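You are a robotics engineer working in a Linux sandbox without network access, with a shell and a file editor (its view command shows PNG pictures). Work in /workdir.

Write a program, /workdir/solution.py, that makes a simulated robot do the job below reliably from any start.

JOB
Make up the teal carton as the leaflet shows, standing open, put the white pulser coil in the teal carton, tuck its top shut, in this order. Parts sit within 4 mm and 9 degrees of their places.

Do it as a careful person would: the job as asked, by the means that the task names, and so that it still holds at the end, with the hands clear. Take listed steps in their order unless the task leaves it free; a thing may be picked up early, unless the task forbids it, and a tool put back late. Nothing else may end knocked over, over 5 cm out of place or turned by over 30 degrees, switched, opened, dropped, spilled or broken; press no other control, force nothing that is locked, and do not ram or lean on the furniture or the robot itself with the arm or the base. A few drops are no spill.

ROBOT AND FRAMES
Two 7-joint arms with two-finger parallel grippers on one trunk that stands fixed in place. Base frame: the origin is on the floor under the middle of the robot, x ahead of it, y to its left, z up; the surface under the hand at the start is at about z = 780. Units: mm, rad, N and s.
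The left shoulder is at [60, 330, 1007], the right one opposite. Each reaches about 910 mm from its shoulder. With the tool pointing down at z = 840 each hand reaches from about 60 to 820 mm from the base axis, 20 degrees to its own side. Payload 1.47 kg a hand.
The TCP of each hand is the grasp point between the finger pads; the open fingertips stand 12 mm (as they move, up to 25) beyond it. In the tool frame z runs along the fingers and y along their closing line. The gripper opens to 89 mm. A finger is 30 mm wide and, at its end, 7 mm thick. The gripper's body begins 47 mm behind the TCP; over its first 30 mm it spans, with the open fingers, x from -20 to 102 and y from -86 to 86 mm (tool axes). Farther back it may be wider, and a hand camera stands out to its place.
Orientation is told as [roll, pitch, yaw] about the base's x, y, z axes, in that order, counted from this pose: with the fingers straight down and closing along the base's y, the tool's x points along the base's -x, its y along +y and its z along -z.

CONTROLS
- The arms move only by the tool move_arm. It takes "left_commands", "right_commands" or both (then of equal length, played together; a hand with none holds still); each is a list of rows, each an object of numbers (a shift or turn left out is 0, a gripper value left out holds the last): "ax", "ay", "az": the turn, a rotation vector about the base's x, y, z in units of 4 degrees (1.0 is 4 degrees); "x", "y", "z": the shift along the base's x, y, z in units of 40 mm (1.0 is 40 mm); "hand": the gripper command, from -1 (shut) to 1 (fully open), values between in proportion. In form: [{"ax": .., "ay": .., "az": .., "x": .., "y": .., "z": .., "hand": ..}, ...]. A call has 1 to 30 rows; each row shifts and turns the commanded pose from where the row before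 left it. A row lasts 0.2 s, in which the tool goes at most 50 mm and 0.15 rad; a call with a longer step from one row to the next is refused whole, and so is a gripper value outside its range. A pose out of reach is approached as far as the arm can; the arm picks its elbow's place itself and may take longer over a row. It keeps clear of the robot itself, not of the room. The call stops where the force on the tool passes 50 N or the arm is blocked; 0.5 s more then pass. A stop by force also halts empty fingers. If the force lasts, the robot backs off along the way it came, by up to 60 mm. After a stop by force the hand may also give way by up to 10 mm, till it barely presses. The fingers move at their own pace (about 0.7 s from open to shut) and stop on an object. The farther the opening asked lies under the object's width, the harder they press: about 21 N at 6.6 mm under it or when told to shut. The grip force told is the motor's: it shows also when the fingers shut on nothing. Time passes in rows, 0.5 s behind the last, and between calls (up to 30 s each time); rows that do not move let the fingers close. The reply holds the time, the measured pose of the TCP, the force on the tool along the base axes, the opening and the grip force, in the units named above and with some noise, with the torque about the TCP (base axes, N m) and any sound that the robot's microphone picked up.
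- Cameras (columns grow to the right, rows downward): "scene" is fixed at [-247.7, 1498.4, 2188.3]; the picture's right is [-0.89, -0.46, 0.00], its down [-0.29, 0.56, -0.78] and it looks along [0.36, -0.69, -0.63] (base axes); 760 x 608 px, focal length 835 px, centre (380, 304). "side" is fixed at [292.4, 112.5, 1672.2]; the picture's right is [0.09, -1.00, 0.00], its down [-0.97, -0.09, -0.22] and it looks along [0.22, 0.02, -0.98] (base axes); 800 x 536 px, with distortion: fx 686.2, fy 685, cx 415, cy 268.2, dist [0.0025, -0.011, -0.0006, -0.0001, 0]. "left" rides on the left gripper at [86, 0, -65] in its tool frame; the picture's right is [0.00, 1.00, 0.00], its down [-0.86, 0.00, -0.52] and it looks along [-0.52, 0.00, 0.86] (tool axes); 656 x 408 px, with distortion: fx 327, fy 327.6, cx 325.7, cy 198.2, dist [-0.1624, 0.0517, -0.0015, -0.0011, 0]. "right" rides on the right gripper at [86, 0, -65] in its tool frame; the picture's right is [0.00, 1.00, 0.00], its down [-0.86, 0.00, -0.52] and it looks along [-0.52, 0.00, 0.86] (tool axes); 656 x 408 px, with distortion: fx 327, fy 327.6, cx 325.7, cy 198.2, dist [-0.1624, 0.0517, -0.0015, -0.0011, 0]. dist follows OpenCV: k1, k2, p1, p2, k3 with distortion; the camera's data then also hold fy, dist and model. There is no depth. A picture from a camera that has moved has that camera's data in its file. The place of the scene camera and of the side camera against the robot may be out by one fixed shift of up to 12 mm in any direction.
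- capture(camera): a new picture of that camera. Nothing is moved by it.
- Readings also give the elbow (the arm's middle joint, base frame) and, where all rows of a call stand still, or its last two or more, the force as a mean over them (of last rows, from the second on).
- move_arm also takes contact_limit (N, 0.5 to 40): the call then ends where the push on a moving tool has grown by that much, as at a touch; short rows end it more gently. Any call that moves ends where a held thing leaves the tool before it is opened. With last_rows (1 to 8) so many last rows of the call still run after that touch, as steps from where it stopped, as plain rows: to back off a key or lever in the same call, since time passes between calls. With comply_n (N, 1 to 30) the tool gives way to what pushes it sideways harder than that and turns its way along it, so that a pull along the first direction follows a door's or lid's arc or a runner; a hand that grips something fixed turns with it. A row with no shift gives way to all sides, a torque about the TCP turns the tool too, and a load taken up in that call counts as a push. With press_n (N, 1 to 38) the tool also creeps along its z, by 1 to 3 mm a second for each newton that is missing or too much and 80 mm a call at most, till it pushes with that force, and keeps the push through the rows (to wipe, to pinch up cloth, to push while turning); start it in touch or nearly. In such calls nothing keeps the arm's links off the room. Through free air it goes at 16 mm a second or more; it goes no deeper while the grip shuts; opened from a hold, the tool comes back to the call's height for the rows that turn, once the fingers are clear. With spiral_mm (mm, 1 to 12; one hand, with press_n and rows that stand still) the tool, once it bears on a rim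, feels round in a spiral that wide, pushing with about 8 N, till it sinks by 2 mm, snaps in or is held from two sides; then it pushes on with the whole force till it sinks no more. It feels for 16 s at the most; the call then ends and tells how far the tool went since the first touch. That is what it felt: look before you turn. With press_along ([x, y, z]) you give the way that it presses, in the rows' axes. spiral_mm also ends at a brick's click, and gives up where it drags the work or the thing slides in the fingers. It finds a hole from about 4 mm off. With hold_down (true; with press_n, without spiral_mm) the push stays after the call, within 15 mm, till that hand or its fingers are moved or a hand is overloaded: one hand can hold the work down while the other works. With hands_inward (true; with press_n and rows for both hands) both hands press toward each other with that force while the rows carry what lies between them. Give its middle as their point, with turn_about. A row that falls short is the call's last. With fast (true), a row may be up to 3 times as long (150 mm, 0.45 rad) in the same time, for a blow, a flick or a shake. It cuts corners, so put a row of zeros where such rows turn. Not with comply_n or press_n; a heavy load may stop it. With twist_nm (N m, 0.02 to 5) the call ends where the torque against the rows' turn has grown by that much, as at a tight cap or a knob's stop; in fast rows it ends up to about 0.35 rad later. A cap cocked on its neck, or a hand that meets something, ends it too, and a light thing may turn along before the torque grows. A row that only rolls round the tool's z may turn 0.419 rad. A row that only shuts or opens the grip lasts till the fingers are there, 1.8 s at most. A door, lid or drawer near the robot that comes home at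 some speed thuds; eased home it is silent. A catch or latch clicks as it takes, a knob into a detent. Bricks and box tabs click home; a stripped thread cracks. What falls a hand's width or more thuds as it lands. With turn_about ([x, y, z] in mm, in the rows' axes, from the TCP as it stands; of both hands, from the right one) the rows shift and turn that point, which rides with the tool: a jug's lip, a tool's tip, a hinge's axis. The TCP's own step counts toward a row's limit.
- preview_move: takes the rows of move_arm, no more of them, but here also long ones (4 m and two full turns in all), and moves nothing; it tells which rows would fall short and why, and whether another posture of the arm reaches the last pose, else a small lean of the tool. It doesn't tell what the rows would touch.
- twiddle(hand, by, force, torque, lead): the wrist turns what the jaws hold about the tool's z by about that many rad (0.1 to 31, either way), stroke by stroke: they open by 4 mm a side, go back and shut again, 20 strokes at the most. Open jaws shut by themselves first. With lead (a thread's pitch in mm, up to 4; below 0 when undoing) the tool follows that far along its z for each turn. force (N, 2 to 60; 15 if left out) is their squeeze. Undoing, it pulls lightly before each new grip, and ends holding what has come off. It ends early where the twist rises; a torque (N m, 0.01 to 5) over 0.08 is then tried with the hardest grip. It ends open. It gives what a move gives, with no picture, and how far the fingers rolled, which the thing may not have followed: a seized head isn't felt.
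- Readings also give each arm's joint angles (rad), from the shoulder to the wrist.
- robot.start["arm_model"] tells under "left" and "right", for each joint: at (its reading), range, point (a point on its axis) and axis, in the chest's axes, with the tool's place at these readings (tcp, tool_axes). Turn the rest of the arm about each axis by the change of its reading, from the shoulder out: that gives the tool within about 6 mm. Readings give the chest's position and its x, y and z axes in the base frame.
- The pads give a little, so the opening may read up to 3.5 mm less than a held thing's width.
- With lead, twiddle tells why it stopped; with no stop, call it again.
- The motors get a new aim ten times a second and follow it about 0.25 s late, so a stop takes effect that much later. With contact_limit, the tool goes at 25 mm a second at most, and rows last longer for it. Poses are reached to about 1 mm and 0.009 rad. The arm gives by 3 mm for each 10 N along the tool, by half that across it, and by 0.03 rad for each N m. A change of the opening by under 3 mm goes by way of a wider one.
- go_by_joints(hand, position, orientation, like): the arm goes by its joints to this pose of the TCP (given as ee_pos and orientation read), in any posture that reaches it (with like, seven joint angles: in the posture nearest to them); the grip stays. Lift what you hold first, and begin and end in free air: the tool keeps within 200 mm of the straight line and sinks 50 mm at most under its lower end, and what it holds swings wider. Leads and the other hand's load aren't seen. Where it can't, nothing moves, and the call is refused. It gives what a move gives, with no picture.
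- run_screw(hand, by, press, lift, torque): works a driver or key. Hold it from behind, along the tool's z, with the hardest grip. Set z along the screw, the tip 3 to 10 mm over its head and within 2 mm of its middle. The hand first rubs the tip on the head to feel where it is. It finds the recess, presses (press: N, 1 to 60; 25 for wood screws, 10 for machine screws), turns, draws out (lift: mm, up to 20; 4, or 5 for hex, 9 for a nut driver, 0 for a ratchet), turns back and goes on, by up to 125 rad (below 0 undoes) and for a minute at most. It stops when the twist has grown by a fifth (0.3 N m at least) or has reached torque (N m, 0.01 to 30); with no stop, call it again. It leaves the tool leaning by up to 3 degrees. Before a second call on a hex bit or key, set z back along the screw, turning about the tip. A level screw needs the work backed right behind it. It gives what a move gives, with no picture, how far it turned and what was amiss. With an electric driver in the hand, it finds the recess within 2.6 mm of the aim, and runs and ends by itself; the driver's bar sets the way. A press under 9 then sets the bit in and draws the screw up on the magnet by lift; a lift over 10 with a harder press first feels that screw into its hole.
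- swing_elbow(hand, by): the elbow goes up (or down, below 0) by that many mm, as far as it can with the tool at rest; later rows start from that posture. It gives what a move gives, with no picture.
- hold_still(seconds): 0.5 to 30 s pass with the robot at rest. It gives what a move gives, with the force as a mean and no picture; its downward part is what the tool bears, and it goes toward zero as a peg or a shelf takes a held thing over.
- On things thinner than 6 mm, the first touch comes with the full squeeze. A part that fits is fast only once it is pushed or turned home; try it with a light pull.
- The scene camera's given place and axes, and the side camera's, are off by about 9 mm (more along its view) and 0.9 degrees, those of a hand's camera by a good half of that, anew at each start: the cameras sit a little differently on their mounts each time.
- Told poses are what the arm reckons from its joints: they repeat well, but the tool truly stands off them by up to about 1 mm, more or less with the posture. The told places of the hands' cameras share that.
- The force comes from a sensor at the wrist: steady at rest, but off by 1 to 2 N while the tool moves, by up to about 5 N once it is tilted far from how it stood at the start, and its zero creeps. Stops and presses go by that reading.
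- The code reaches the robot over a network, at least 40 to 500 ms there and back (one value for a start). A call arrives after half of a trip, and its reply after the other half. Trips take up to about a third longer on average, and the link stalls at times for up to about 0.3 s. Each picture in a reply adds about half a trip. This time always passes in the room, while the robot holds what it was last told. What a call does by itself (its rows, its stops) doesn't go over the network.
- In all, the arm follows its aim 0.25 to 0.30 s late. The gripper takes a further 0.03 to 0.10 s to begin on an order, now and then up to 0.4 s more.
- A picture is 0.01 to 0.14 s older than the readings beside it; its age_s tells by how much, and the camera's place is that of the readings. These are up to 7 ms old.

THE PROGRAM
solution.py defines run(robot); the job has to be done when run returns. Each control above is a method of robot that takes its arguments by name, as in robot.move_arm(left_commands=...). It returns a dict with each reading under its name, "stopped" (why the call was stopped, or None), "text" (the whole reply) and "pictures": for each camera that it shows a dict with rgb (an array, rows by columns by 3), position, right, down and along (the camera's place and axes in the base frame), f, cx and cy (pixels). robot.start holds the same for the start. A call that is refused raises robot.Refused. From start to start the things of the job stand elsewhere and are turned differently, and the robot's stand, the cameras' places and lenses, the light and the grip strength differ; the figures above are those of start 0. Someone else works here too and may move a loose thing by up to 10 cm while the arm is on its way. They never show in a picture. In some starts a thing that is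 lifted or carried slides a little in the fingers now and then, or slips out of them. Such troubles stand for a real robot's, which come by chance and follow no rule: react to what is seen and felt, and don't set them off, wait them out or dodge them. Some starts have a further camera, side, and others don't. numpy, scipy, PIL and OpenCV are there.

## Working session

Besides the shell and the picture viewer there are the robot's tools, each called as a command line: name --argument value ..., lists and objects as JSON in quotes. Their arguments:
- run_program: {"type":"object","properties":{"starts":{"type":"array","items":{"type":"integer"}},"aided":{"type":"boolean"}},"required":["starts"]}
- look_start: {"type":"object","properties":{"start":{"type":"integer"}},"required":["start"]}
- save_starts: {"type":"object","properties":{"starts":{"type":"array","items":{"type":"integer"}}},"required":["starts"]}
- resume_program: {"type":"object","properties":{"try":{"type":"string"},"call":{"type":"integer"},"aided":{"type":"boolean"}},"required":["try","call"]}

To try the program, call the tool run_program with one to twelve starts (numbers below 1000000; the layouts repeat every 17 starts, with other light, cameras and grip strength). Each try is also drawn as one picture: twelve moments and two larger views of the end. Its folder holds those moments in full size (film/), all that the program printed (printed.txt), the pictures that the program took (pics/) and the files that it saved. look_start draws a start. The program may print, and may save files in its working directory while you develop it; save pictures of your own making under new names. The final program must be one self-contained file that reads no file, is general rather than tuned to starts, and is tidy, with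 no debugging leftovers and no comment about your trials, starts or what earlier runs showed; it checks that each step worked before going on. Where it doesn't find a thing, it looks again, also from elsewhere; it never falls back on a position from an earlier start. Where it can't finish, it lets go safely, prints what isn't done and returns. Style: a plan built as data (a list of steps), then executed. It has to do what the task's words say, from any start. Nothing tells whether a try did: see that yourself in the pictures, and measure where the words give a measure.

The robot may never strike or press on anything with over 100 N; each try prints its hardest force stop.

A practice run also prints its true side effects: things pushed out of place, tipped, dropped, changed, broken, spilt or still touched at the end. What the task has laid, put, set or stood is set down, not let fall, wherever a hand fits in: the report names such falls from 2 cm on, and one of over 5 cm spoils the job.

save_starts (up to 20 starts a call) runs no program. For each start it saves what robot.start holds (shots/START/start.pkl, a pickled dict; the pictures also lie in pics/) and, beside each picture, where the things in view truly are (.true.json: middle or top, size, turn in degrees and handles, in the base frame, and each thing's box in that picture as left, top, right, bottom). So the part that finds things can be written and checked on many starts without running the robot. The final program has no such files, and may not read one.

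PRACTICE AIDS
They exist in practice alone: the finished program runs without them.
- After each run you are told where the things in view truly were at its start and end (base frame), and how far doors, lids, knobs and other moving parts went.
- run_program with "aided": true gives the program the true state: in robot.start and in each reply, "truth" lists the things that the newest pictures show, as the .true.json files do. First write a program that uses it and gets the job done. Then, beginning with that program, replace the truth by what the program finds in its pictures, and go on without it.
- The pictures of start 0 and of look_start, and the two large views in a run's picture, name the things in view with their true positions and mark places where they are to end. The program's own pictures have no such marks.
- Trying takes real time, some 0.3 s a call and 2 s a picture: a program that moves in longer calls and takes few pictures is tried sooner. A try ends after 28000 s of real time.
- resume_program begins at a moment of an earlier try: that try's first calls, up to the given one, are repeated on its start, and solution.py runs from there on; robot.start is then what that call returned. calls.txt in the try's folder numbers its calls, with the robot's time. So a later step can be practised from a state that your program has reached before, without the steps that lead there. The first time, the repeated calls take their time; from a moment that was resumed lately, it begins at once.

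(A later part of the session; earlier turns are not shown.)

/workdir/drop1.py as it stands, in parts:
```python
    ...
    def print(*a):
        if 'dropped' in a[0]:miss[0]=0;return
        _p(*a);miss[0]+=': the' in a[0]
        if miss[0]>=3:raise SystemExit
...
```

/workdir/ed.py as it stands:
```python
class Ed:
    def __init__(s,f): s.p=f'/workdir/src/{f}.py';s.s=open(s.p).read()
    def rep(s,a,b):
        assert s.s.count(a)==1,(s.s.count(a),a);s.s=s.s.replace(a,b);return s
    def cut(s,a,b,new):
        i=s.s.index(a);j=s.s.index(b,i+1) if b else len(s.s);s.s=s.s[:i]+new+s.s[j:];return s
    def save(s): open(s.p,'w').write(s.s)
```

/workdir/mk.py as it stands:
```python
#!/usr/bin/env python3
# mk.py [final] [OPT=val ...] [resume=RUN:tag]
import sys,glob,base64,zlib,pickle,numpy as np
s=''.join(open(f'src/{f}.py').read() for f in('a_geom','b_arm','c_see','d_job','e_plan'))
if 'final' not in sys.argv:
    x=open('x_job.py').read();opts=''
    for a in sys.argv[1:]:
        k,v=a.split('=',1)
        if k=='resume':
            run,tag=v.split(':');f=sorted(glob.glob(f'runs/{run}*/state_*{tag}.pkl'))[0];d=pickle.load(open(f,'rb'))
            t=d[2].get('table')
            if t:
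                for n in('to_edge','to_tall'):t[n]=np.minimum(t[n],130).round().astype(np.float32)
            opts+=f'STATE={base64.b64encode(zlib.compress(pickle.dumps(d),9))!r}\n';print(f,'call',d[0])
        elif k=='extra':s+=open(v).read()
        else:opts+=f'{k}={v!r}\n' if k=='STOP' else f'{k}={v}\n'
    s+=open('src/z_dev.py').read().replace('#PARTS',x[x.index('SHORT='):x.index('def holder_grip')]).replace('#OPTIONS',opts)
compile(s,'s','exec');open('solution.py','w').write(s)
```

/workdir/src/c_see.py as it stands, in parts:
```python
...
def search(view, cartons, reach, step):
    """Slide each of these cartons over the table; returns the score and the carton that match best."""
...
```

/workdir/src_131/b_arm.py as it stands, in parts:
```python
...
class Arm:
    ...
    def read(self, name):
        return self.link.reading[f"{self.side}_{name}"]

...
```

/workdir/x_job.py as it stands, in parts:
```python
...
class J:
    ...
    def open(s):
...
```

resume_program --try "131_start120" --call 245

```text
start 120: the program ran to its end; ended at 359 s after 1 calls; force stops 0; side effects: teal carton is still touched; teal carton  back is still touched; teal carton  lid is still touched; picture: runs/132_start120/film.png
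truly, at the start (base frame, mm): white pulser coil middle [534.0, -44.0, 790.0], turned 138.0 degrees; teal carton top [547.0, 56.0, 819.0], turned -180.0 degrees; back box flap middle [565.0, -344.0, 915.0], turned to -18.0 degrees (shut 90.0, open -18.0); left box flap middle [456.0, -430.0, 912.0], turned to -18.0 degrees (shut 90.0, open -18.0); sealed carton middle [495.0, -383.0, 850.0], turned 0.0 degrees; sealed carton middle [542.0, -383.0, 850.0], turned 0.0 degrees; sealed carton middle [495.0, -430.0, 850.0], turned 0.0 degrees; sealed carton middle [588.0, -383.0, 850.0], turned 0.0 degrees; top tuck middle [503.0, 149.0, 802.0], turned to 0.0 degrees (shut 90.0, open 0.0); top lid middle [503.0, 121.0, 802.0], turned to 0.0 degrees (shut 90.0, open 0.0); sealed carton middle [542.0, -430.0, 850.0], turned 0.0 degrees; carton panel middle [503.0, 76.0, 802.0], turned to 6.0 degrees (shut 0.0, open 90.0); side panel middle [503.0, 76.0, 799.0], turned to 6.0 degrees (shut 0.0, open 90.0); bottom tuck middle [548.0, 5.0, 796.0], turned to -0.0 degrees (shut 90.0, open 0.0); bottom label-side dust flap middle [502.0, 44.0, 799.0], turned to -0.0 degrees (shut 90.0, open 0.0); sealed carton middle [588.0, -430.0, 850.0], turned 0.0 degrees
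truly, at the end (base frame, mm): teal carton middle [475.0, -165.0, 803.0], turned -70.0 degrees; white pulser coil middle [496.0, -156.0, 791.0], turned 112.0 degrees; teal carton top [496.0, -157.0, 782.0], turned -70.0 degrees; carton panel middle [488.0, -135.0, 803.0], turned to 92.1 degrees (shut 0.0, open 90.0); top far-side dust flap middle [493.0, -145.0, 825.0], turned to 87.5 degrees (shut 90.0, open 0.0); top tuck middle [476.0, -163.0, 831.0], turned to 96.3 degrees (shut 90.0, open 0.0); top lid middle [496.0, -155.0, 832.0], turned to 72.9 degrees (shut 90.0, open 0.0); bottom far-side dust flap middle [491.0, -146.0, 781.0], turned to 89.4 degrees (shut 90.0, open 0.0); top label-side dust flap middle [498.0, -167.0, 824.0], turned to 94.0 degrees (shut 90.0, open 0.0); carton panel middle [516.0, -147.0, 803.0], turned to 92.0 degrees (shut 0.0, open 90.0); bottom lid middle [496.0, -157.0, 780.0], turned to 90.0 degrees (shut 90.0, open 0.0); bottom tuck middle [514.0, -150.0, 787.0], turned to 100.8 degrees (shut 90.0, open 0.0); bottom label-side dust flap middle [500.0, -166.0, 781.0], turned to 89.4 degrees (shut 90.0, open 0.0); side panel middle [503.0, -177.0, 803.0], turned to 92.1 degrees (shut 0.0, open 90.0); back box flap middle [565.0, -344.0, 915.0], turned to -18.0 degrees (shut 90.0, open -18.0); blank rest middle [528.0, 76.0, 789.0], turned -90.0 degrees
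truly, parts that move: back box flap turns from 90 (shut) to -18 (open) degrees: -18 at the start, -18 to -18 on the way, -18 at the end; left box flap turns from 90 (shut) to -18 (open) degrees: -18 at the start, -18 to -18 on the way, -18 at the end; top tuck turns from 90 (shut) to 0 (open) degrees: 0 at the start, 0 to 105.4 on the way, 96.3 at the end; top lid turns from 90 (shut) to 0 (open) degrees: 0 at the start, -91.3 to 72.9 on the way, 72.9 at the end; carton panel turns from 0 (shut) to 90 (open) degrees: 6 at the start, 6 to 6 on the way, 6 at the end; side panel turns from 0 (shut) to 90 (open) degrees: 6 at the start, 6 to 132.3 on the way, 92.1 at the end; bottom tuck turns from 90 (shut) to 0 (open) degrees: -0 at the start, -0 to 100.8 on the way, 100.8 at the end; bottom label-side dust flap turns from 90 (shut) to 0 (open) degrees: -0 at the start, -0 to 93.7 on the way, 89.4 at the end
clock: 358.4
left_ee_pos: [485.3, -127.1, 808.7]
left_orientation: [0.009, 1.122, 1.932]
left_contact_force: [-2.1, -0.2, -0.3]
left_moment: [0.08, -0.09, -0.1]
left_finger_gap: 45.6
left_grip_force: 27.3
left_joint angles: [0.791, 0.538, -0.08, 2.068, 2.379, 0.703, -2.698]
left_elbow: [199.9, 194.0, 1231.9]
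right_ee_pos: [485.3, -166.7, 857.4]
right_orientation: [-0.012, -0.04, 1.923]
right_contact_force: [3.7, 0.4, 9.2]
right_moment: [0.02, -0.19, 0.02]
right_finger_gap: 24.3
right_grip_force: 2.1
right_joint angles: [0.157, 0.101, 0.195, 2.265, 0.03, 0.764, 1.55]
right_elbow: [137.9, -306.9, 1292.9]
right joints allow a turn about the tool's z of: [1.571, -5.236]
chest position: [-0.1, -0.1, 1006.9]
chest axes: [[1.0, 0.0, 0.0001], [0.0, 1.0, -0.0001], [-0.0001, 0.0001, 1.0]]
```

```bash
cd /workdir && cp final_131.py solution.py && ls runs/132*/pics | tail -4
```

```text
284_right.json
284_right.png
```

```bash
cd /workdir && python3 - <<'E'
import re,glob,numpy as np
R=[]
for f in sorted(glob.glob('runs/*/printed.txt')):
    r=f.split('/')[1]
    if not r[:3].isdigit() or int(r[:3])<85:continue
    t=open(f).read()
    a=re.findall(r'put_coil:.*?\[ *(\S+) +(\S+) *\] (\S+)\n',t)
    m=re.search(r'centre_coil:(.*?)\[ *(\S+) +(\S+) *\] (\S+) seen \[ *(\S+) +(\S+) *\] (\S+)',t)
    if m and a:
        try:R.append([*map(float,a[-1]),m[1].count('<'),*map(float,m.groups()[1:])])
        except ValueError:pass
R=np.array(R);np.set_printoptions(precision=1,suppress=True,linewidth=200)
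print(len(R),'pushed',(R[:,3]>0).sum())
e=R[:,7:10]-R[:,4:7];print('est err mean',e.mean(0),'sd',e.std(0))
n=lambda x:np.linalg.norm(x,axis=1)
print('unpushed true',np.sort(n(R[R[:,3]==0][:,4:6])));print('unpushed seen',np.sort(n(R[R[:,3]==0][:,7:9])))
P=R[R[:,3]>0];print('pushed before',n(P[:,:2]));print('after',n(P[:,4:6]));print('n',P[:,3]);print('yaw before',P[:,2],'\nafter',P[:,6])
E
```

```text
22 pushed 6
est err mean [0.1 0.6 0.1] sd [0.5 0.6 1.4]
unpushed true [0.5 0.5 0.6 0.6 0.6 0.7 1.1 1.1 1.2 1.3 1.6 1.6 1.6 1.8 2.  2.5]
unpushed seen [0.1 0.2 0.2 0.6 0.6 0.7 0.7 1.  1.1 1.2 1.3 1.4 1.5 1.8 1.9 2.2]
pushed before [4.2 2.5 5.9 2.4 2.4 2.5]
after [2.1 1.1 1.1 1.2 2.2 0.7]
n [1. 1. 1. 2. 1. 1.]
yaw before [-1.  2. -5. -5. -6.  3.] 
after [-0.  2. -2. -2. -5.  0.]
```

```bash
cd /workdir && python3 - <<'E'
from ed import Ed
Ed('d_job').rep('for slack in (0.65, 0.7, 0.8, 1):','for slack in (0.5, 0.6, 0.75, 0.95):').save()
E
./mk.py final; cp solution.py final_133.py; cp -r src src_133; diff final_131.py final_133.py
```

```text
1648c1648
<         for slack in (0.65, 0.7, 0.8, 1):
---
>         for slack in (0.5, 0.6, 0.75, 0.95):
```

run_program --starts '[113,114,115,116,117]'

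```text
start 113: the program ran to its end; ended at 382 s after 250 calls; force stops 0; side effects: none; picture: runs/133_start113/film.png
truly, at the start (base frame, mm): white pulser coil middle [555.0, 56.0, 790.0], turned -36.0 degrees; teal carton top [545.0, 194.0, 819.0], turned 148.0 degrees; back box flap middle [565.0, -194.0, 915.0], turned to -18.0 degrees (shut 90.0, open -18.0); left box flap middle [456.0, -280.0, 912.0], turned to -18.0 degrees (shut 90.0, open -18.0); sealed carton middle [542.0, -233.0, 850.0], turned 0.0 degrees; sealed carton middle [495.0, -233.0, 850.0], turned 0.0 degrees; sealed carton middle [588.0, -233.0, 850.0], turned 0.0 degrees; right box flap middle [674.0, -280.0, 912.0], turned to -18.0 degrees (shut 90.0, open -18.0); sealed carton middle [635.0, -233.0, 850.0], turned 0.0 degrees; sealed carton middle [542.0, -280.0, 850.0], turned 0.0 degrees; sealed carton middle [495.0, -280.0, 850.0], turned 0.0 degrees; sealed carton middle [588.0, -280.0, 850.0], turned 0.0 degrees; carton leaflet middle [738.0, 54.0, 913.0], turned -88.0 degrees; sealed carton middle [635.0, -280.0, 850.0], turned 0.0 degrees; left box flap middle [721.0, -290.0, 912.0], turned to -18.0 degrees (shut 90.0, open -18.0); front box flap middle [565.0, -366.0, 915.0], turned to -18.0 degrees (shut 90.0, open -18.0)
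truly, at the end (base frame, mm): teal carton middle [518.0, 8.0, 803.0], turned -78.0 degrees; white pulser coil middle [541.0, 13.0, 792.0], turned -80.0 degrees; teal carton top [539.0, 13.0, 783.0], turned -78.0 degrees; blank rest middle [540.0, 222.0, 789.0], turned -122.0 degrees; top far-side dust flap middle [538.0, 24.0, 825.0], turned to 89.3 degrees (shut 90.0, open 0.0); top lid middle [539.0, 13.0, 826.0], turned to 90.0 degrees (shut 90.0, open 0.0); carton panel middle [535.0, 35.0, 803.0], turned to 89.9 degrees (shut 0.0, open 90.0); top tuck middle [520.0, 9.0, 819.0], turned to 100.9 degrees (shut 90.0, open 0.0); carton panel middle [561.0, 17.0, 803.0], turned to 89.9 degrees (shut 0.0, open 90.0); side panel middle [544.0, -9.0, 803.0], turned to 89.9 degrees (shut 0.0, open 90.0); bottom far-side dust flap middle [536.0, 23.0, 781.0], turned to 89.3 degrees (shut 90.0, open 0.0); bottom tuck middle [559.0, 17.0, 787.0], turned to 100.1 degrees (shut 90.0, open 0.0); bottom lid middle [539.0, 13.0, 780.0], turned to 90.0 degrees (shut 90.0, open 0.0); bottom label-side dust flap middle [543.0, 2.0, 781.0], turned to 89.4 degrees (shut 90.0, open 0.0); back box flap middle [565.0, -194.0, 915.0], turned to -18.0 degrees (shut 90.0, open -18.0); carton leaflet middle [738.0, 54.0, 913.0], turned -88.0 degrees
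truly, parts that move: back box flap turns from 90 (shut) to -18 (open) degrees: -18 at the start, -18 to -18 on the way, -18 at the end; left box flap turns from 90 (shut) to -18 (open) degrees: -18 at the start, -18 to -18 on the way, -18 at the end; right box flap turns from 90 (shut) to -18 (open) degrees: -18 at the start, -18 to -18 on the way, -18 at the end; left box flap turns from 90 (shut) to -18 (open) degrees: -18 at the start, -18 to -18 on the way, -18 at the end; front box flap turns from 90 (shut) to -18 (open) degrees: -18 at the start, -18 to -18 on the way, -18 at the end; left box flap turns from 90 (shut) to -18 (open) degrees: -18 at the start, -18 to -18 on the way, -18 at the end; bottom tuck turns from 90 (shut) to 0 (open) degrees: -0 at the start, -0 to 100.1 on the way, 100.1 at the end; bottom label-side dust flap turns from 90 (shut) to 0 (open) degrees: -0 at the start, -0 to 90.6 on the way, 89.4 at the end
pick up the coil: the coil has been moved
The coil is in the carton, and the carton is shut.

start 114: the program ran to its end; ended at 512 s after 253 calls; force stops 0; side effects: none; picture: runs/133_start114/film.png
truly, at the start (base frame, mm): white pulser coil middle [489.0, -49.0, 790.0], turned 49.0 degrees; teal carton top [577.0, 66.0, 819.0], turned -156.0 degrees; top tuck middle [499.0, 132.0, 802.0], turned to 0.0 degrees (shut 90.0, open 0.0); top lid middle [511.0, 107.0, 802.0], turned to 0.0 degrees (shut 90.0, open 0.0); top far-side dust flap middle [555.0, 113.0, 800.0], turned to 0.0 degrees (shut 90.0, open 0.0); carton panel middle [529.0, 66.0, 802.0], turned to 6.0 degrees (shut 0.0, open 90.0); carton panel middle [569.0, 85.0, 800.0], turned to 6.0 degrees (shut 0.0, open 90.0); blank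 rest middle [552.0, 77.0, 789.0], turned -66.0 degrees; bottom label-side dust flap middle [541.0, 36.0, 799.0], turned to -0.0 degrees (shut 90.0, open 0.0); bottom far-side dust flap middle [583.0, 56.0, 799.0], turned to 0.0 degrees (shut 90.0, open 0.0); bottom lid middle [587.0, 44.0, 796.0], turned to -0.0 degrees (shut 90.0, open 0.0); back box flap middle [565.0, -344.0, 915.0], turned to -18.0 degrees (shut 90.0, open -18.0); bottom tuck middle [599.0, 19.0, 796.0], turned to -0.0 degrees (shut 90.0, open 0.0); left box flap middle [456.0, -430.0, 912.0], turned to -18.0 degrees (shut 90.0, open -18.0); sealed carton middle [495.0, -383.0, 850.0], turned 0.0 degrees; sealed carton middle [542.0, -383.0, 850.0], turned 0.0 degrees
truly, at the end (base frame, mm): teal carton middle [533.0, -133.0, 803.0], turned -98.0 degrees; white pulser coil middle [556.0, -135.0, 792.0], turned -98.0 degrees; teal carton top [555.0, -136.0, 783.0], turned -98.0 degrees; blank rest middle [552.0, 76.0, 789.0], turned -66.0 degrees; top far-side dust flap middle [558.0, -126.0, 825.0], turned to 89.3 degrees (shut 90.0, open 0.0); top lid middle [555.0, -137.0, 826.0], turned to 90.0 degrees (shut 90.0, open 0.0); carton panel middle [558.0, -114.0, 803.0], turned to 88.6 degrees (shut 0.0, open 90.0); top tuck middle [535.0, -134.0, 819.0], turned to 100.1 degrees (shut 90.0, open 0.0); carton panel middle [577.0, -140.0, 803.0], turned to 88.6 degrees (shut 0.0, open 90.0); carton leaflet middle [742.0, -74.0, 913.0], turned -91.0 degrees; side panel middle [552.0, -159.0, 803.0], turned to 88.6 degrees (shut 0.0, open 90.0); bottom far-side dust flap middle [555.0, -125.0, 781.0], turned to 89.4 degrees (shut 90.0, open 0.0); bottom tuck middle [575.0, -139.0, 787.0], turned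 to 102.9 degrees (shut 90.0, open 0.0); bottom lid middle [555.0, -136.0, 780.0], turned to 90.0 degrees (shut 90.0, open 0.0); bottom label-side dust flap middle [555.0, -148.0, 781.0], turned to 89.3 degrees (shut 90.0, open 0.0); back box flap middle [565.0, -344.0, 915.0], turned to -18.0 degrees (shut 90.0, open -18.0)
truly, parts that move: top tuck turns from 90 (shut) to 0 (open) degrees: 0 at the start, 0 to 100.1 on the way, 100.1 at the end; top lid turns from 90 (shut) to 0 (open) degrees: 0 at the start, -92.1 to 90 on the way, 90 at the end; top far-side dust flap turns from 90 (shut) to 0 (open) degrees: 0 at the start, 0 to 100 on the way, 89.3 at the end; carton panel turns from 0 (shut) to 90 (open) degrees: 6 at the start, 6 to 6 on the way, 6 at the end; carton panel turns from 0 (shut) to 90 (open) degrees: 6 at the start, 6 to 6 on the way, 6 at the end; bottom label-side dust flap turns from 90 (shut) to 0 (open) degrees: -0 at the start, -0 to 91.9 on the way, 89.3 at the end; bottom far-side dust flap turns from 90 (shut) to 0 (open) degrees: 0 at the start, 0 to 92.8 on the way, 89.4 at the end; bottom lid turns from 90 (shut) to 0 (open) degrees: -0 at the start, -72.3 to 90 on the way, 90 at the end
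tuck the bottom shut: the tuck does not point at the slot
The coil is in the carton, and the carton is shut.

start 115: the program ran to its end; ended at 372 s after 244 calls; force stops 0; side effects: none; picture: runs/133_start115/film.png
truly, at the start (base frame, mm): white pulser coil middle [581.0, 37.0, 790.0], turned -74.0 degrees; teal carton top [557.0, 170.0, 819.0], turned 151.0 degrees; back box flap middle [565.0, -244.0, 915.0], turned to -18.0 degrees (shut 90.0, open -18.0); left box flap middle [456.0, -330.0, 912.0], turned to -18.0 degrees (shut 90.0, open -18.0); sealed carton middle [495.0, -283.0, 850.0], turned 0.0 degrees; sealed carton middle [542.0, -283.0, 850.0], turned 0.0 degrees; bottom tuck middle [532.0, 124.0, 796.0], turned to -0.0 degrees (shut 90.0, open 0.0); carton panel middle [528.0, 209.0, 802.0], turned to 6.0 degrees (shut 0.0, open 90.0); top lid middle [549.0, 248.0, 802.0], turned to 0.0 degrees (shut 90.0, open 0.0); bottom label-side dust flap middle [511.0, 181.0, 799.0], turned to -0.0 degrees (shut 90.0, open 0.0); sealed carton middle [588.0, -283.0, 850.0], turned 0.0 degrees; top tuck middle [563.0, 272.0, 802.0], turned to 0.0 degrees (shut 90.0, open 0.0); bottom lid middle [545.0, 149.0, 796.0], turned to -0.0 degrees (shut 90.0, open 0.0); carton leaflet middle [749.0, 35.0, 913.0], turned -90.0 degrees; sealed carton middle [495.0, -330.0, 850.0], turned 0.0 degrees; bottom far-side dust flap middle [552.0, 159.0, 799.0], turned to 0.0 degrees (shut 90.0, open 0.0)
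truly, at the end (base frame, mm): teal carton middle [498.0, -53.0, 803.0], turned -78.0 degrees; white pulser coil middle [519.0, -46.0, 792.0], turned 102.0 degrees; teal carton top [520.0, -48.0, 783.0], turned -78.0 degrees; blank rest middle [550.0, 197.0, 789.0], turned -119.0 degrees; top far-side dust flap middle [519.0, -36.0, 825.0], turned to 89.3 degrees (shut 90.0, open 0.0); carton panel middle [515.0, -25.0, 803.0], turned to 91.8 degrees (shut 0.0, open 90.0); top lid middle [519.0, -47.0, 826.0], turned to 90.0 degrees (shut 90.0, open 0.0); top label-side dust flap middle [520.0, -59.0, 825.0], turned to 92.5 degrees (shut 90.0, open 0.0); top tuck middle [500.0, -51.0, 819.0], turned to 98.9 degrees (shut 90.0, open 0.0); carton panel middle [541.0, -42.0, 803.0], turned to 91.8 degrees (shut 0.0, open 90.0); bottom far-side dust flap middle [517.0, -37.0, 781.0], turned to 89.3 degrees (shut 90.0, open 0.0); side panel middle [524.0, -69.0, 803.0], turned to 91.8 degrees (shut 0.0, open 90.0); bottom tuck middle [540.0, -44.0, 787.0], turned to 99.9 degrees (shut 90.0, open 0.0); bottom lid middle [520.0, -48.0, 780.0], turned to 90.0 degrees (shut 90.0, open 0.0); bottom label-side dust flap middle [523.0, -58.0, 781.0], turned to 89.3 degrees (shut 90.0, open 0.0); back box flap middle [565.0, -244.0, 915.0], turned to -18.0 degrees (shut 90.0, open -18.0)
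truly, parts that move: back box flap turns from 90 (shut) to -18 (open) degrees: -18 at the start, -18 to -18 on the way, -18 at the end; left box flap turns from 90 (shut) to -18 (open) degrees: -18 at the start, -18 to -18 on the way, -18 at the end; bottom tuck turns from 90 (shut) to 0 (open) degrees: -0 at the start, -0 to 107.2 on the way, 99.9 at the end; carton panel turns from 0 (shut) to 90 (open) degrees: 6 at the start, 6 to 6 on the way, 6 at the end; top lid turns from 90 (shut) to 0 (open) degrees: 0 at the start, -95 to 90 on the way, 90 at the end; bottom label-side dust flap turns from 90 (shut) to 0 (open) degrees: -0 at the start, -0 to 95.5 on the way, 89.3 at the end; top tuck turns from 90 (shut) to 0 (open) degrees: 0 at the start, 0 to 98.9 on the way, 98.9 at the end; bottom lid turns from 90 (shut) to 0 (open) degrees: -0 at the start, -72.2 to 90 on the way, 90 at the end
tuck the bottom shut: the tuck does not point at the slot
The coil is in the carton, and the carton is shut.

start 116: the program ran to its end; ended at 403 s after 248 calls; force stops 0; side effects: none; picture: runs/133_start116/film.png
truly, at the start (base frame, mm): white pulser coil middle [573.0, -77.0, 790.0], turned 130.0 degrees; teal carton top [600.0, 33.0, 819.0], turned -166.0 degrees; top tuck middle [536.0, 113.0, 802.0], turned to 0.0 degrees (shut 90.0, open 0.0); top lid middle [542.0, 86.0, 802.0], turned to 0.0 degrees (shut 90.0, open 0.0); top far-side dust flap middle [587.0, 84.0, 800.0], turned to 0.0 degrees (shut 90.0, open 0.0); carton panel middle [553.0, 43.0, 802.0], turned to 6.0 degrees (shut 0.0, open 90.0); side panel middle [553.0, 43.0, 799.0], turned to 6.0 degrees (shut 0.0, open 90.0); back box flap middle [565.0, -344.0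, 915.0], turned to -18.0 degrees (shut 90.0, open -18.0); carton panel middle [596.0, 53.0, 800.0], turned to 6.0 degrees (shut 0.0, open 90.0); blank rest middle [577.0, 48.0, 789.0], turned -76.0 degrees; bottom label-side dust flap middle [559.0, 11.0, 799.0], turned to -0.0 degrees (shut 90.0, open 0.0); left box flap middle [456.0, -430.0, 912.0], turned to -18.0 degrees (shut 90.0, open -18.0); bottom far-side dust flap middle [604.0, 22.0, 799.0], turned to 0.0 degrees (shut 90.0, open 0.0); sealed carton middle [495.0, -383.0, 850.0], turned 0.0 degrees; bottom lid middle [606.0, 10.0, 796.0], turned to -0.0 degrees (shut 90.0, open 0.0); sealed carton middle [542.0, -383.0, 850.0], turned 0.0 degrees
truly, at the end (base frame, mm): teal carton middle [462.0, -40.0, 803.0], turned -76.0 degrees; white pulser coil middle [484.0, -33.0, 792.0], turned 104.0 degrees; teal carton top [484.0, -35.0, 783.0], turned -76.0 degrees; top far-side dust flap middle [483.0, -23.0, 825.0], turned to 89.3 degrees (shut 90.0, open 0.0); top lid middle [484.0, -34.0, 826.0], turned to 90.0 degrees (shut 90.0, open 0.0); top label-side dust flap middle [485.0, -45.0, 825.0], turned to 89.4 degrees (shut 90.0, open 0.0); carton panel middle [479.0, -13.0, 803.0], turned to 90.8 degrees (shut 0.0, open 90.0); top tuck middle [465.0, -39.0, 819.0], turned to 101.8 degrees (shut 90.0, open 0.0); carton panel middle [506.0, -29.0, 803.0], turned to 90.8 degrees (shut 0.0, open 90.0); side panel middle [489.0, -56.0, 803.0], turned to 90.8 degrees (shut 0.0, open 90.0); bottom far-side dust flap middle [480.0, -24.0, 781.0], turned to 89.4 degrees (shut 90.0, open 0.0); blank rest middle [577.0, 48.0, 789.0], turned -76.0 degrees; bottom tuck middle [503.0, -30.0, 787.0], turned to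 104.3 degrees (shut 90.0, open 0.0); bottom lid middle [484.0, -35.0, 780.0], turned to 90.0 degrees (shut 90.0, open 0.0); bottom label-side dust flap middle [488.0, -45.0, 781.0], turned to 89.3 degrees (shut 90.0, open 0.0); carton leaflet middle [744.0, -58.0, 913.0], turned -92.0 degrees
truly, parts that move: top tuck turns from 90 (shut) to 0 (open) degrees: 0 at the start, 0 to 101.8 on the way, 101.8 at the end; top lid turns from 90 (shut) to 0 (open) degrees: 0 at the start, -95 to 90 on the way, 90 at the end; top far-side dust flap turns from 90 (shut) to 0 (open) degrees: 0 at the start, 0 to 99.1 on the way, 89.3 at the end; carton panel turns from 0 (shut) to 90 (open) degrees: 6 at the start, 6 to 6 on the way, 6 at the end; side panel turns from 0 (shut) to 90 (open) degrees: 6 at the start, 6 to 132 on the way, 90.8 at the end; back box flap turns from 90 (shut) to -18 (open) degrees: -18 at the start, -18 to -18 on the way, -18 at the end; carton panel turns from 0 (shut) to 90 (open) degrees: 6 at the start, 6 to 6 on the way, 6 at the end; bottom label-side dust flap turns from 90 (shut) to 0 (open) degrees: -0 at the start, -0 to 95.2 on the way, 89.3 at the end
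pick up the coil: the right hand has lost its load
The coil is in the carton, and the carton is shut.

start 117: the program ran to its end; ended at 330 s after 220 calls; force stops 0; side effects: none; picture: runs/133_start117/film.png
truly, at the start (base frame, mm): white pulser coil middle [536.0, -62.0, 790.0], turned -153.0 degrees; teal carton top [548.0, 51.0, 819.0], turned 171.0 degrees; back box flap middle [565.0, -294.0, 915.0], turned to -18.0 degrees (shut 90.0, open -18.0); left box flap middle [456.0, -380.0, 912.0], turned to -18.0 degrees (shut 90.0, open -18.0); sealed carton middle [495.0, -333.0, 850.0], turned 0.0 degrees; sealed carton middle [542.0, -333.0, 850.0], turned 0.0 degrees; sealed carton middle [495.0, -380.0, 850.0], turned 0.0 degrees; sealed carton middle [588.0, -333.0, 850.0], turned 0.0 degrees; sealed carton middle [542.0, -380.0, 850.0], turned 0.0 degrees; sealed carton middle [495.0, -426.0, 850.0], turned 0.0 degrees; sealed carton middle [588.0, -380.0, 850.0], turned 0.0 degrees; sealed carton middle [635.0, -333.0, 850.0], turned 0.0 degrees; sealed carton middle [542.0, -426.0, 850.0], turned 0.0 degrees; full outer box middle [565.0, -380.0, 830.0], turned 0.0 degrees; front box flap middle [565.0, -466.0, 915.0], turned to -18.0 degrees (shut 90.0, open -18.0); bottom tuck middle [540.0, 0.0, 796.0], turned to -0.0 degrees (shut 90.0, open 0.0)
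truly, at the end (base frame, mm): teal carton middle [453.0, 155.0, 803.0], turned -68.0 degrees; white pulser coil middle [473.0, 163.0, 792.0], turned 115.0 degrees; teal carton top [473.0, 163.0, 783.0], turned -68.0 degrees; top far-side dust flap middle [470.0, 175.0, 825.0], turned to 89.3 degrees (shut 90.0, open 0.0); carton panel middle [465.0, 184.0, 803.0], turned to 91.0 degrees (shut 0.0, open 90.0); top lid middle [473.0, 164.0, 826.0], turned to 90.0 degrees (shut 90.0, open 0.0); top label-side dust flap middle [476.0, 153.0, 824.0], turned to 96.0 degrees (shut 90.0, open 0.0); top tuck middle [454.0, 156.0, 819.0], turned to 99.6 degrees (shut 90.0, open 0.0); carton panel middle [494.0, 172.0, 803.0], turned to 91.0 degrees (shut 0.0, open 90.0); bottom far-side dust flap middle [468.0, 174.0, 781.0], turned to 89.3 degrees (shut 90.0, open 0.0); side panel middle [482.0, 143.0, 803.0], turned to 91.0 degrees (shut 0.0, open 90.0); bottom tuck middle [492.0, 171.0, 787.0], turned to 102.2 degrees (shut 90.0, open 0.0); bottom lid middle [474.0, 163.0, 780.0], turned to 90.0 degrees (shut 90.0, open 0.0); bottom label-side dust flap middle [478.0, 154.0, 781.0], turned to 89.3 degrees (shut 90.0, open 0.0); blank rest middle [533.0, 74.0, 789.0], turned -99.0 degrees; carton leaflet middle [747.0, -30.0, 913.0], turned -92.0 degrees
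truly, parts that move: back box flap turns from 90 (shut) to -18 (open) degrees: -18 at the start, -18 to -18 on the way, -18 at the end; left box flap turns from 90 (shut) to -18 (open) degrees: -18 at the start, -18 to -18 on the way, -18 at the end; front box flap turns from 90 (shut) to -18 (open) degrees: -18 at the start, -18 to -18 on the way, -18 at the end; bottom tuck turns from 90 (shut) to 0 (open) degrees: -0 at the start, -0 to 102.2 on the way, 102.2 at the end; right box flap turns from 90 (shut) to -18 (open) degrees: -18 at the start, -18 to -18 on the way, -18 at the end; bottom label-side dust flap turns from 90 (shut) to 0 (open) degrees: -0 at the start, -0 to 89.9 on the way, 89.3 at the end; carton panel turns from 0 (shut) to 90 (open) degrees: 6 at the start, 6 to 6 on the way, 6 at the end; side panel turns from 0 (shut) to 90 (open) degrees: 6 at the start, 6 to 132.5 on the way, 91 at the end
The coil is in the carton, and the carton is shut.
```

```bash
cd /workdir && cmp solution.py final_133.py
```

```text
(no output)
```

run_program --starts '[118,119,121,122,123]'

```text
start 118: the program ran to its end; ended at 324 s after 228 calls; force stops 0; side effects: none; picture: runs/134_start118/film.png
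truly, at the start (base frame, mm): white pulser coil middle [517.0, -164.0, 790.0], turned -111.0 degrees; teal carton top [557.0, 48.0, 819.0], turned -168.0 degrees; back box flap middle [565.0, -294.0, 915.0], turned to -18.0 degrees (shut 90.0, open -18.0); left box flap middle [456.0, -380.0, 912.0], turned to -18.0 degrees (shut 90.0, open -18.0); sealed carton middle [495.0, -333.0, 850.0], turned 0.0 degrees; sealed carton middle [542.0, -333.0, 850.0], turned 0.0 degrees; top tuck middle [495.0, 130.0, 802.0], turned to 0.0 degrees (shut 90.0, open 0.0); top lid middle [501.0, 103.0, 802.0], turned to 0.0 degrees (shut 90.0, open 0.0); sealed carton middle [495.0, -380.0, 850.0], turned 0.0 degrees; sealed carton middle [588.0, -333.0, 850.0], turned 0.0 degrees; sealed carton middle [542.0, -380.0, 850.0], turned 0.0 degrees; top far-side dust flap middle [545.0, 100.0, 800.0], turned to 0.0 degrees (shut 90.0, open 0.0); carton panel middle [510.0, 59.0, 802.0], turned to 6.0 degrees (shut 0.0, open 90.0); side panel middle [510.0, 59.0, 799.0], turned to 6.0 degrees (shut 0.0, open 90.0); carton panel middle [553.0, 68.0, 800.0], turned to 6.0 degrees (shut 0.0, open 90.0); sealed carton middle [495.0, -426.0, 850.0], turned 0.0 degrees
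truly, at the end (base frame, mm): teal carton middle [463.0, 145.0, 803.0], turned -75.0 degrees; white pulser coil middle [485.0, 151.0, 792.0], turned -75.0 degrees; teal carton top [484.0, 151.0, 783.0], turned -75.0 degrees; top far-side dust flap middle [483.0, 162.0, 825.0], turned to 89.3 degrees (shut 90.0, open 0.0); top lid middle [485.0, 150.0, 826.0], turned to 90.0 degrees (shut 90.0, open 0.0); carton panel middle [479.0, 172.0, 803.0], turned to 88.9 degrees (shut 0.0, open 90.0); top tuck middle [466.0, 145.0, 819.0], turned to 103.3 degrees (shut 90.0, open 0.0); carton panel middle [506.0, 156.0, 803.0], turned to 88.9 degrees (shut 0.0, open 90.0); side panel middle [490.0, 129.0, 803.0], turned to 88.9 degrees (shut 0.0, open 90.0); bottom far-side dust flap middle [480.0, 161.0, 781.0], turned to 89.4 degrees (shut 90.0, open 0.0); bottom tuck middle [504.0, 156.0, 787.0], turned to 102.4 degrees (shut 90.0, open 0.0); bottom lid middle [485.0, 151.0, 780.0], turned to 90.0 degrees (shut 90.0, open 0.0); bottom label-side dust flap middle [489.0, 140.0, 781.0], turned to 89.3 degrees (shut 90.0, open 0.0); blank rest middle [535.0, 64.0, 789.0], turned -78.0 degrees; carton leaflet middle [739.0, -7.0, 913.0], turned -92.0 degrees; back box flap middle [565.0, -294.0, 915.0], turned to -18.0 degrees (shut 90.0, open -18.0)
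truly, parts that move: back box flap turns from 90 (shut) to -18 (open) degrees: -18 at the start, -18 to -18 on the way, -18 at the end; left box flap turns from 90 (shut) to -18 (open) degrees: -18 at the start, -18 to -18 on the way, -18 at the end; top tuck turns from 90 (shut) to 0 (open) degrees: 0 at the start, 0 to 103.3 on the way, 103.3 at the end; top lid turns from 90 (shut) to 0 (open) degrees: 0 at the start, -95 to 90 on the way, 90 at the end; top far-side dust flap turns from 90 (shut) to 0 (open) degrees: 0 at the start, 0 to 97.4 on the way, 89.3 at the end; carton panel turns from 0 (shut) to 90 (open) degrees: 6 at the start, 6 to 6 on the way, 6 at the end; side panel turns from 0 (shut) to 90 (open) degrees: 6 at the start, 6 to 132.1 on the way, 88.9 at the end; carton panel turns from 0 (shut) to 90 (open) degrees: 6 at the start, 6 to 6 on the way, 6 at the end
The coil is in the carton, and the carton is shut.

start 119: the program ran to its end; ended at 351 s after 220 calls; force stops 0; side effects: none; picture: runs/134_start119/film.png
truly, at the start (base frame, mm): white pulser coil middle [490.0, 47.0, 790.0], turned -53.0 degrees; teal carton top [603.0, 192.0, 819.0], turned -167.0 degrees; back box flap middle [565.0, -144.0, 915.0], turned to -18.0 degrees (shut 90.0, open -18.0); left box flap middle [456.0, -230.0, 912.0], turned to -18.0 degrees (shut 90.0, open -18.0); sealed carton middle [495.0, -183.0, 850.0], turned 0.0 degrees; top tuck middle [540.0, 272.0, 802.0], turned to 0.0 degrees (shut 90.0, open 0.0); sealed carton middle [542.0, -183.0, 850.0], turned 0.0 degrees; top lid middle [546.0, 245.0, 802.0], turned to 0.0 degrees (shut 90.0, open 0.0); sealed carton middle [495.0, -230.0, 850.0], turned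 0.0 degrees; sealed carton middle [588.0, -183.0, 850.0], turned 0.0 degrees; sealed carton middle [542.0, -230.0, 850.0], turned 0.0 degrees; carton panel middle [556.0, 202.0, 802.0], turned to 6.0 degrees (shut 0.0, open 90.0); top far-side dust flap middle [590.0, 243.0, 800.0], turned to 0.0 degrees (shut 90.0, open 0.0); sealed carton middle [635.0, -183.0, 850.0], turned 0.0 degrees; sealed carton middle [588.0, -230.0, 850.0], turned 0.0 degrees; right box flap middle [674.0, -230.0, 912.0], turned to -18.0 degrees (shut 90.0, open -18.0)
truly, at the end (base frame, mm): teal carton middle [452.0, 146.0, 803.0], turned -77.0 degrees; white pulser coil middle [474.0, 152.0, 792.0], turned -74.0 degrees; teal carton top [474.0, 151.0, 783.0], turned -77.0 degrees; top far-side dust flap middle [473.0, 163.0, 825.0], turned to 89.3 degrees (shut 90.0, open 0.0); top lid middle [474.0, 152.0, 826.0], turned to 90.0 degrees (shut 90.0, open 0.0); carton panel middle [469.0, 173.0, 803.0], turned to 90.3 degrees (shut 0.0, open 90.0); top tuck middle [454.0, 147.0, 819.0], turned to 97.6 degrees (shut 90.0, open 0.0); carton panel middle [496.0, 157.0, 803.0], turned to 90.3 degrees (shut 0.0, open 90.0); side panel middle [479.0, 130.0, 803.0], turned to 90.3 degrees (shut 0.0, open 90.0); bottom far-side dust flap middle [471.0, 162.0, 781.0], turned to 89.3 degrees (shut 90.0, open 0.0); bottom tuck middle [494.0, 156.0, 787.0], turned to 103.2 degrees (shut 90.0, open 0.0); bottom lid middle [474.0, 152.0, 780.0], turned to 90.0 degrees (shut 90.0, open 0.0); bottom label-side dust flap middle [478.0, 141.0, 781.0], turned to 89.3 degrees (shut 90.0, open 0.0); blank rest middle [581.0, 208.0, 789.0], turned -77.0 degrees; carton leaflet middle [743.0, 130.0, 913.0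], turned -89.0 degrees; back box flap middle [565.0, -144.0, 915.0], turned to -18.0 degrees (shut 90.0, open -18.0)
truly, parts that move: back box flap turns from 90 (shut) to -18 (open) degrees: -18 at the start, -18 to -18 on the way, -18 at the end; left box flap turns from 90 (shut) to -18 (open) degrees: -18 at the start, -18 to -18 on the way, -18 at the end; top tuck turns from 90 (shut) to 0 (open) degrees: 0 at the start, 0 to 97.6 on the way, 97.6 at the end; top lid turns from 90 (shut) to 0 (open) degrees: 0 at the start, -93.8 to 90 on the way, 90 at the end; carton panel turns from 0 (shut) to 90 (open) degrees: 6 at the start, 6 to 6 on the way, 6 at the end; top far-side dust flap turns from 90 (shut) to 0 (open) degrees: 0 at the start, 0 to 100 on the way, 89.3 at the end; right box flap turns from 90 (shut) to -18 (open) degrees: -18 at the start, -18 to -18 on the way, -18 at the end; front box flap turns from 90 (shut) to -18 (open) degrees: -18 at the start, -18 to -18 on the way, -18 at the end
The coil is in the carton, and the carton is shut.

start 121: the program ran to its end; ended at 443 s after 235 calls; force stops 0; side effects: none; picture: runs/134_start121/film.png
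truly, at the start (base frame, mm): white pulser coil middle [539.0, -125.0, 790.0], turned 17.0 degrees; teal carton top [524.0, 102.0, 819.0], turned 158.0 degrees; top lid middle [508.0, 179.0, 802.0], turned to 0.0 degrees (shut 90.0, open 0.0); top tuck middle [518.0, 204.0, 802.0], turned to 0.0 degrees (shut 90.0, open 0.0); carton panel middle [491.0, 137.0, 802.0], turned to 6.0 degrees (shut 0.0, open 90.0); back box flap middle [565.0, -244.0, 915.0], turned to -18.0 degrees (shut 90.0, open -18.0); bottom label-side dust flap middle [478.0, 108.0, 799.0], turned to -0.0 degrees (shut 90.0, open 0.0); left box flap middle [456.0, -330.0, 912.0], turned to -18.0 degrees (shut 90.0, open -18.0); top far-side dust flap middle [543.0, 151.0, 800.0], turned to 0.0 degrees (shut 90.0, open 0.0); carton panel middle [532.0, 121.0, 800.0], turned to 6.0 degrees (shut 0.0, open 90.0); blank rest middle [514.0, 128.0, 789.0], turned -112.0 degrees; bottom far-side dust flap middle [521.0, 91.0, 799.0], turned to 0.0 degrees (shut 90.0, open 0.0); bottom lid middle [515.0, 80.0, 796.0], turned to -0.0 degrees (shut 90.0, open 0.0); sealed carton middle [495.0, -283.0, 850.0], turned 0.0 degrees; bottom tuck middle [505.0, 54.0, 796.0], turned to -0.0 degrees (shut 90.0, open 0.0); sealed carton middle [542.0, -283.0, 850.0], turned 0.0 degrees
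truly, at the end (base frame, mm): teal carton middle [504.0, 16.0, 803.0], turned -80.0 degrees; white pulser coil middle [526.0, 20.0, 792.0], turned -77.0 degrees; teal carton top [526.0, 20.0, 783.0], turned -80.0 degrees; blank rest middle [520.0, 118.0, 789.0], turned -103.0 degrees; top far-side dust flap middle [526.0, 32.0, 825.0], turned to 89.3 degrees (shut 90.0, open 0.0); carton panel middle [522.0, 43.0, 803.0], turned to 91.9 degrees (shut 0.0, open 90.0); top lid middle [526.0, 21.0, 826.0], turned to 90.0 degrees (shut 90.0, open 0.0); top label-side dust flap middle [527.0, 9.0, 824.0], turned to 95.5 degrees (shut 90.0, open 0.0); top tuck middle [506.0, 18.0, 819.0], turned to 98.9 degrees (shut 90.0, open 0.0); carton panel middle [548.0, 25.0, 803.0], turned to 91.9 degrees (shut 0.0, open 90.0); bottom far-side dust flap middle [523.0, 32.0, 781.0], turned to 89.3 degrees (shut 90.0, open 0.0); side panel middle [530.0, -1.0, 803.0], turned to 91.9 degrees (shut 0.0, open 90.0); bottom tuck middle [546.0, 24.0, 787.0], turned to 104.5 degrees (shut 90.0, open 0.0); bottom lid middle [526.0, 20.0, 780.0], turned to 90.0 degrees (shut 90.0, open 0.0); bottom label-side dust flap middle [529.0, 10.0, 781.0], turned to 89.4 degrees (shut 90.0, open 0.0); carton leaflet middle [735.0, -29.0, 913.0], turned -90.0 degrees
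truly, parts that move: top lid turns from 90 (shut) to 0 (open) degrees: 0 at the start, -92.7 to 90 on the way, 90 at the end; top tuck turns from 90 (shut) to 0 (open) degrees: 0 at the start, 0 to 98.9 on the way, 98.9 at the end; carton panel turns from 0 (shut) to 90 (open) degrees: 6 at the start, 6 to 6 on the way, 6 at the end; back box flap turns from 90 (shut) to -18 (open) degrees: -18 at the start, -18 to -18 on the way, -18 at the end; bottom label-side dust flap turns from 90 (shut) to 0 (open) degrees: -0 at the start, -0 to 92.5 on the way, 89.4 at the end; left box flap turns from 90 (shut) to -18 (open) degrees: -18 at the start, -18 to -18 on the way, -18 at the end; top far-side dust flap turns from 90 (shut) to 0 (open) degrees: 0 at the start, 0 to 96.7 on the way, 89.3 at the end; carton panel turns from 0 (shut) to 90 (open) degrees: 6 at the start, 6 to 6 on the way, 6 at the end
The coil is in the carton, and the carton is shut.

start 122: the program ran to its end; ended at 333 s after 226 calls; force stops 0; side effects: none; picture: runs/134_start122/film.png
truly, at the start (base frame, mm): white pulser coil middle [549.0, -71.0, 790.0], turned -19.0 degrees; teal carton top [588.0, 74.0, 819.0], turned -153.0 degrees; left box flap middle [456.0, -330.0, 912.0], turned to -18.0 degrees (shut 90.0, open -18.0); back box flap middle [565.0, -244.0, 915.0], turned to -18.0 degrees (shut 90.0, open -18.0); sealed carton middle [495.0, -283.0, 850.0], turned 0.0 degrees; sealed carton middle [542.0, -283.0, 850.0], turned 0.0 degrees; sealed carton middle [495.0, -330.0, 850.0], turned 0.0 degrees; top tuck middle [507.0, 137.0, 802.0], turned to 0.0 degrees (shut 90.0, open 0.0); sealed carton middle [542.0, -330.0, 850.0], turned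 0.0 degrees; sealed carton middle [588.0, -283.0, 850.0], turned 0.0 degrees; sealed carton middle [495.0, -376.0, 850.0], turned 0.0 degrees; top lid middle [520.0, 113.0, 802.0], turned to 0.0 degrees (shut 90.0, open 0.0); front box flap middle [565.0, -416.0, 915.0], turned to -18.0 degrees (shut 90.0, open -18.0); sealed carton middle [588.0, -330.0, 850.0], turned 0.0 degrees; sealed carton middle [542.0, -376.0, 850.0], turned 0.0 degrees; carton panel middle [540.0, 73.0, 802.0], turned to 6.0 degrees (shut 0.0, open 90.0)
truly, at the end (base frame, mm): teal carton middle [458.0, 141.0, 803.0], turned -76.0 degrees; white pulser coil middle [480.0, 149.0, 792.0], turned -73.0 degrees; teal carton top [480.0, 147.0, 783.0], turned -76.0 degrees; top far-side dust flap middle [478.0, 159.0, 825.0], turned to 89.3 degrees (shut 90.0, open 0.0); top lid middle [479.0, 148.0, 826.0], turned to 90.0 degrees (shut 90.0, open 0.0); top label-side dust flap middle [481.0, 136.0, 825.0], turned to 90.2 degrees (shut 90.0, open 0.0); carton panel middle [474.0, 169.0, 803.0], turned to 92.0 degrees (shut 0.0, open 90.0); top tuck middle [460.0, 143.0, 819.0], turned to 99.4 degrees (shut 90.0, open 0.0); carton panel middle [501.0, 154.0, 803.0], turned to 92.0 degrees (shut 0.0, open 90.0); side panel middle [485.0, 126.0, 803.0], turned to 92.0 degrees (shut 0.0, open 90.0); bottom far-side dust flap middle [476.0, 158.0, 781.0], turned to 89.4 degrees (shut 90.0, open 0.0); bottom tuck middle [499.0, 152.0, 787.0], turned to 104.0 degrees (shut 90.0, open 0.0); bottom lid middle [480.0, 147.0, 780.0], turned to 90.0 degrees (shut 90.0, open 0.0); bottom label-side dust flap middle [483.0, 137.0, 781.0], turned to 89.4 degrees (shut 90.0, open 0.0); blank rest middle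 [562.0, 84.0, 789.0], turned -63.0 degrees; carton leaflet middle [744.0, 32.0, 913.0], turned -91.0 degrees
truly, parts that move: left box flap turns from 90 (shut) to -18 (open) degrees: -18 at the start, -18 to -18 on the way, -18 at the end; back box flap turns from 90 (shut) to -18 (open) degrees: -18 at the start, -18 to -18 on the way, -18 at the end; top tuck turns from 90 (shut) to 0 (open) degrees: 0 at the start, 0 to 99.5 on the way, 99.4 at the end; top lid turns from 90 (shut) to 0 (open) degrees: 0 at the start, -89.8 to 90 on the way, 90 at the end; front box flap turns from 90 (shut) to -18 (open) degrees: -18 at the start, -18 to -18 on the way, -18 at the end; carton panel turns from 0 (shut) to 90 (open) degrees: 6 at the start, 6 to 92 on the way, 92 at the end; right box flap turns from 90 (shut) to -18 (open) degrees: -18 at the start, -18 to -18 on the way, -18 at the end; carton panel turns from 0 (shut) to 90 (open) degrees: 6 at the start, 6 to 6 on the way, 6 at the end
The coil is in the carton, and the carton is shut.

start 123: the program ran to its end; ended at 353 s after 237 calls; force stops 0; side effects: none; picture: runs/134_start123/film.png
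truly, at the start (base frame, mm): white pulser coil middle [533.0, 124.0, 790.0], turned 102.0 degrees; teal carton top [558.0, 196.0, 819.0], turned 175.0 degrees; back box flap middle [565.0, -144.0, 915.0], turned to -18.0 degrees (shut 90.0, open -18.0); left box flap middle [456.0, -230.0, 912.0], turned to -18.0 degrees (shut 90.0, open -18.0); sealed carton middle [495.0, -183.0, 850.0], turned 0.0 degrees; sealed carton middle [542.0, -183.0, 850.0], turned 0.0 degrees; sealed carton middle [588.0, -183.0, 850.0], turned 0.0 degrees; sealed carton middle [495.0, -230.0, 850.0], turned 0.0 degrees; sealed carton middle [542.0, -230.0, 850.0], turned 0.0 degrees; sealed carton middle [588.0, -230.0, 850.0], turned 0.0 degrees; bottom tuck middle [554.0, 145.0, 796.0], turned to -0.0 degrees (shut 90.0, open 0.0); sealed carton middle [495.0, -276.0, 850.0], turned 0.0 degrees; right box flap middle [674.0, -230.0, 912.0], turned to -18.0 degrees (shut 90.0, open -18.0); full outer box middle [565.0, -230.0, 830.0], turned 0.0 degrees; sealed carton middle [542.0, -276.0, 850.0], turned 0.0 degrees; sealed carton middle [635.0, -230.0, 850.0], turned 0.0 degrees
truly, at the end (base frame, mm): teal carton middle [464.0, 28.0, 803.0], turned -66.0 degrees; white pulser coil middle [485.0, 37.0, 792.0], turned -66.0 degrees; teal carton top [485.0, 37.0, 783.0], turned -66.0 degrees; top far-side dust flap middle [481.0, 46.0, 825.0], turned to 89.3 degrees (shut 90.0, open 0.0); top lid middle [485.0, 35.0, 826.0], turned to 90.0 degrees (shut 90.0, open 0.0); carton panel middle [476.0, 56.0, 803.0], turned to 88.0 degrees (shut 0.0, open 90.0); top tuck middle [467.0, 27.0, 819.0], turned to 102.2 degrees (shut 90.0, open 0.0); blank rest middle [542.0, 218.0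, 789.0], turned -95.0 degrees; carton panel middle [506.0, 44.0, 803.0], turned to 88.0 degrees (shut 0.0, open 90.0); side panel middle [494.0, 16.0, 803.0], turned to 88.0 degrees (shut 0.0, open 90.0); bottom far-side dust flap middle [479.0, 46.0, 781.0], turned to 89.3 degrees (shut 90.0, open 0.0); bottom tuck middle [503.0, 45.0, 787.0], turned to 101.0 degrees (shut 90.0, open 0.0); bottom lid middle [485.0, 37.0, 780.0], turned to 90.0 degrees (shut 90.0, open 0.0); back box flap middle [565.0, -144.0, 915.0], turned to -18.0 degrees (shut 90.0, open -18.0); bottom label-side dust flap middle [491.0, 26.0, 781.0], turned to 89.3 degrees (shut 90.0, open 0.0); sealed carton middle [495.0, -183.0, 850.0], turned 0.0 degrees
truly, parts that move: back box flap turns from 90 (shut) to -18 (open) degrees: -18 at the start, -18 to -18 on the way, -18 at the end; left box flap turns from 90 (shut) to -18 (open) degrees: -18 at the start, -18 to -18 on the way, -18 at the end; bottom tuck turns from 90 (shut) to 0 (open) degrees: -0 at the start, -0 to 101 on the way, 101 at the end; right box flap turns from 90 (shut) to -18 (open) degrees: -18 at the start, -18 to -18 on the way, -18 at the end; front box flap turns from 90 (shut) to -18 (open) degrees: -18 at the start, -18 to -18 on the way, -18 at the end; bottom label-side dust flap turns from 90 (shut) to 0 (open) degrees: -0 at the start, -0 to 91.8 on the way, 89.3 at the end; carton panel turns from 0 (shut) to 90 (open) degrees: 6 at the start, 6 to 6 on the way, 6 at the end; side panel turns from 0 (shut) to 90 (open) degrees: 6 at the start, 6 to 90.1 on the way, 88 at the end
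The coil is in the carton, and the carton is shut.
```

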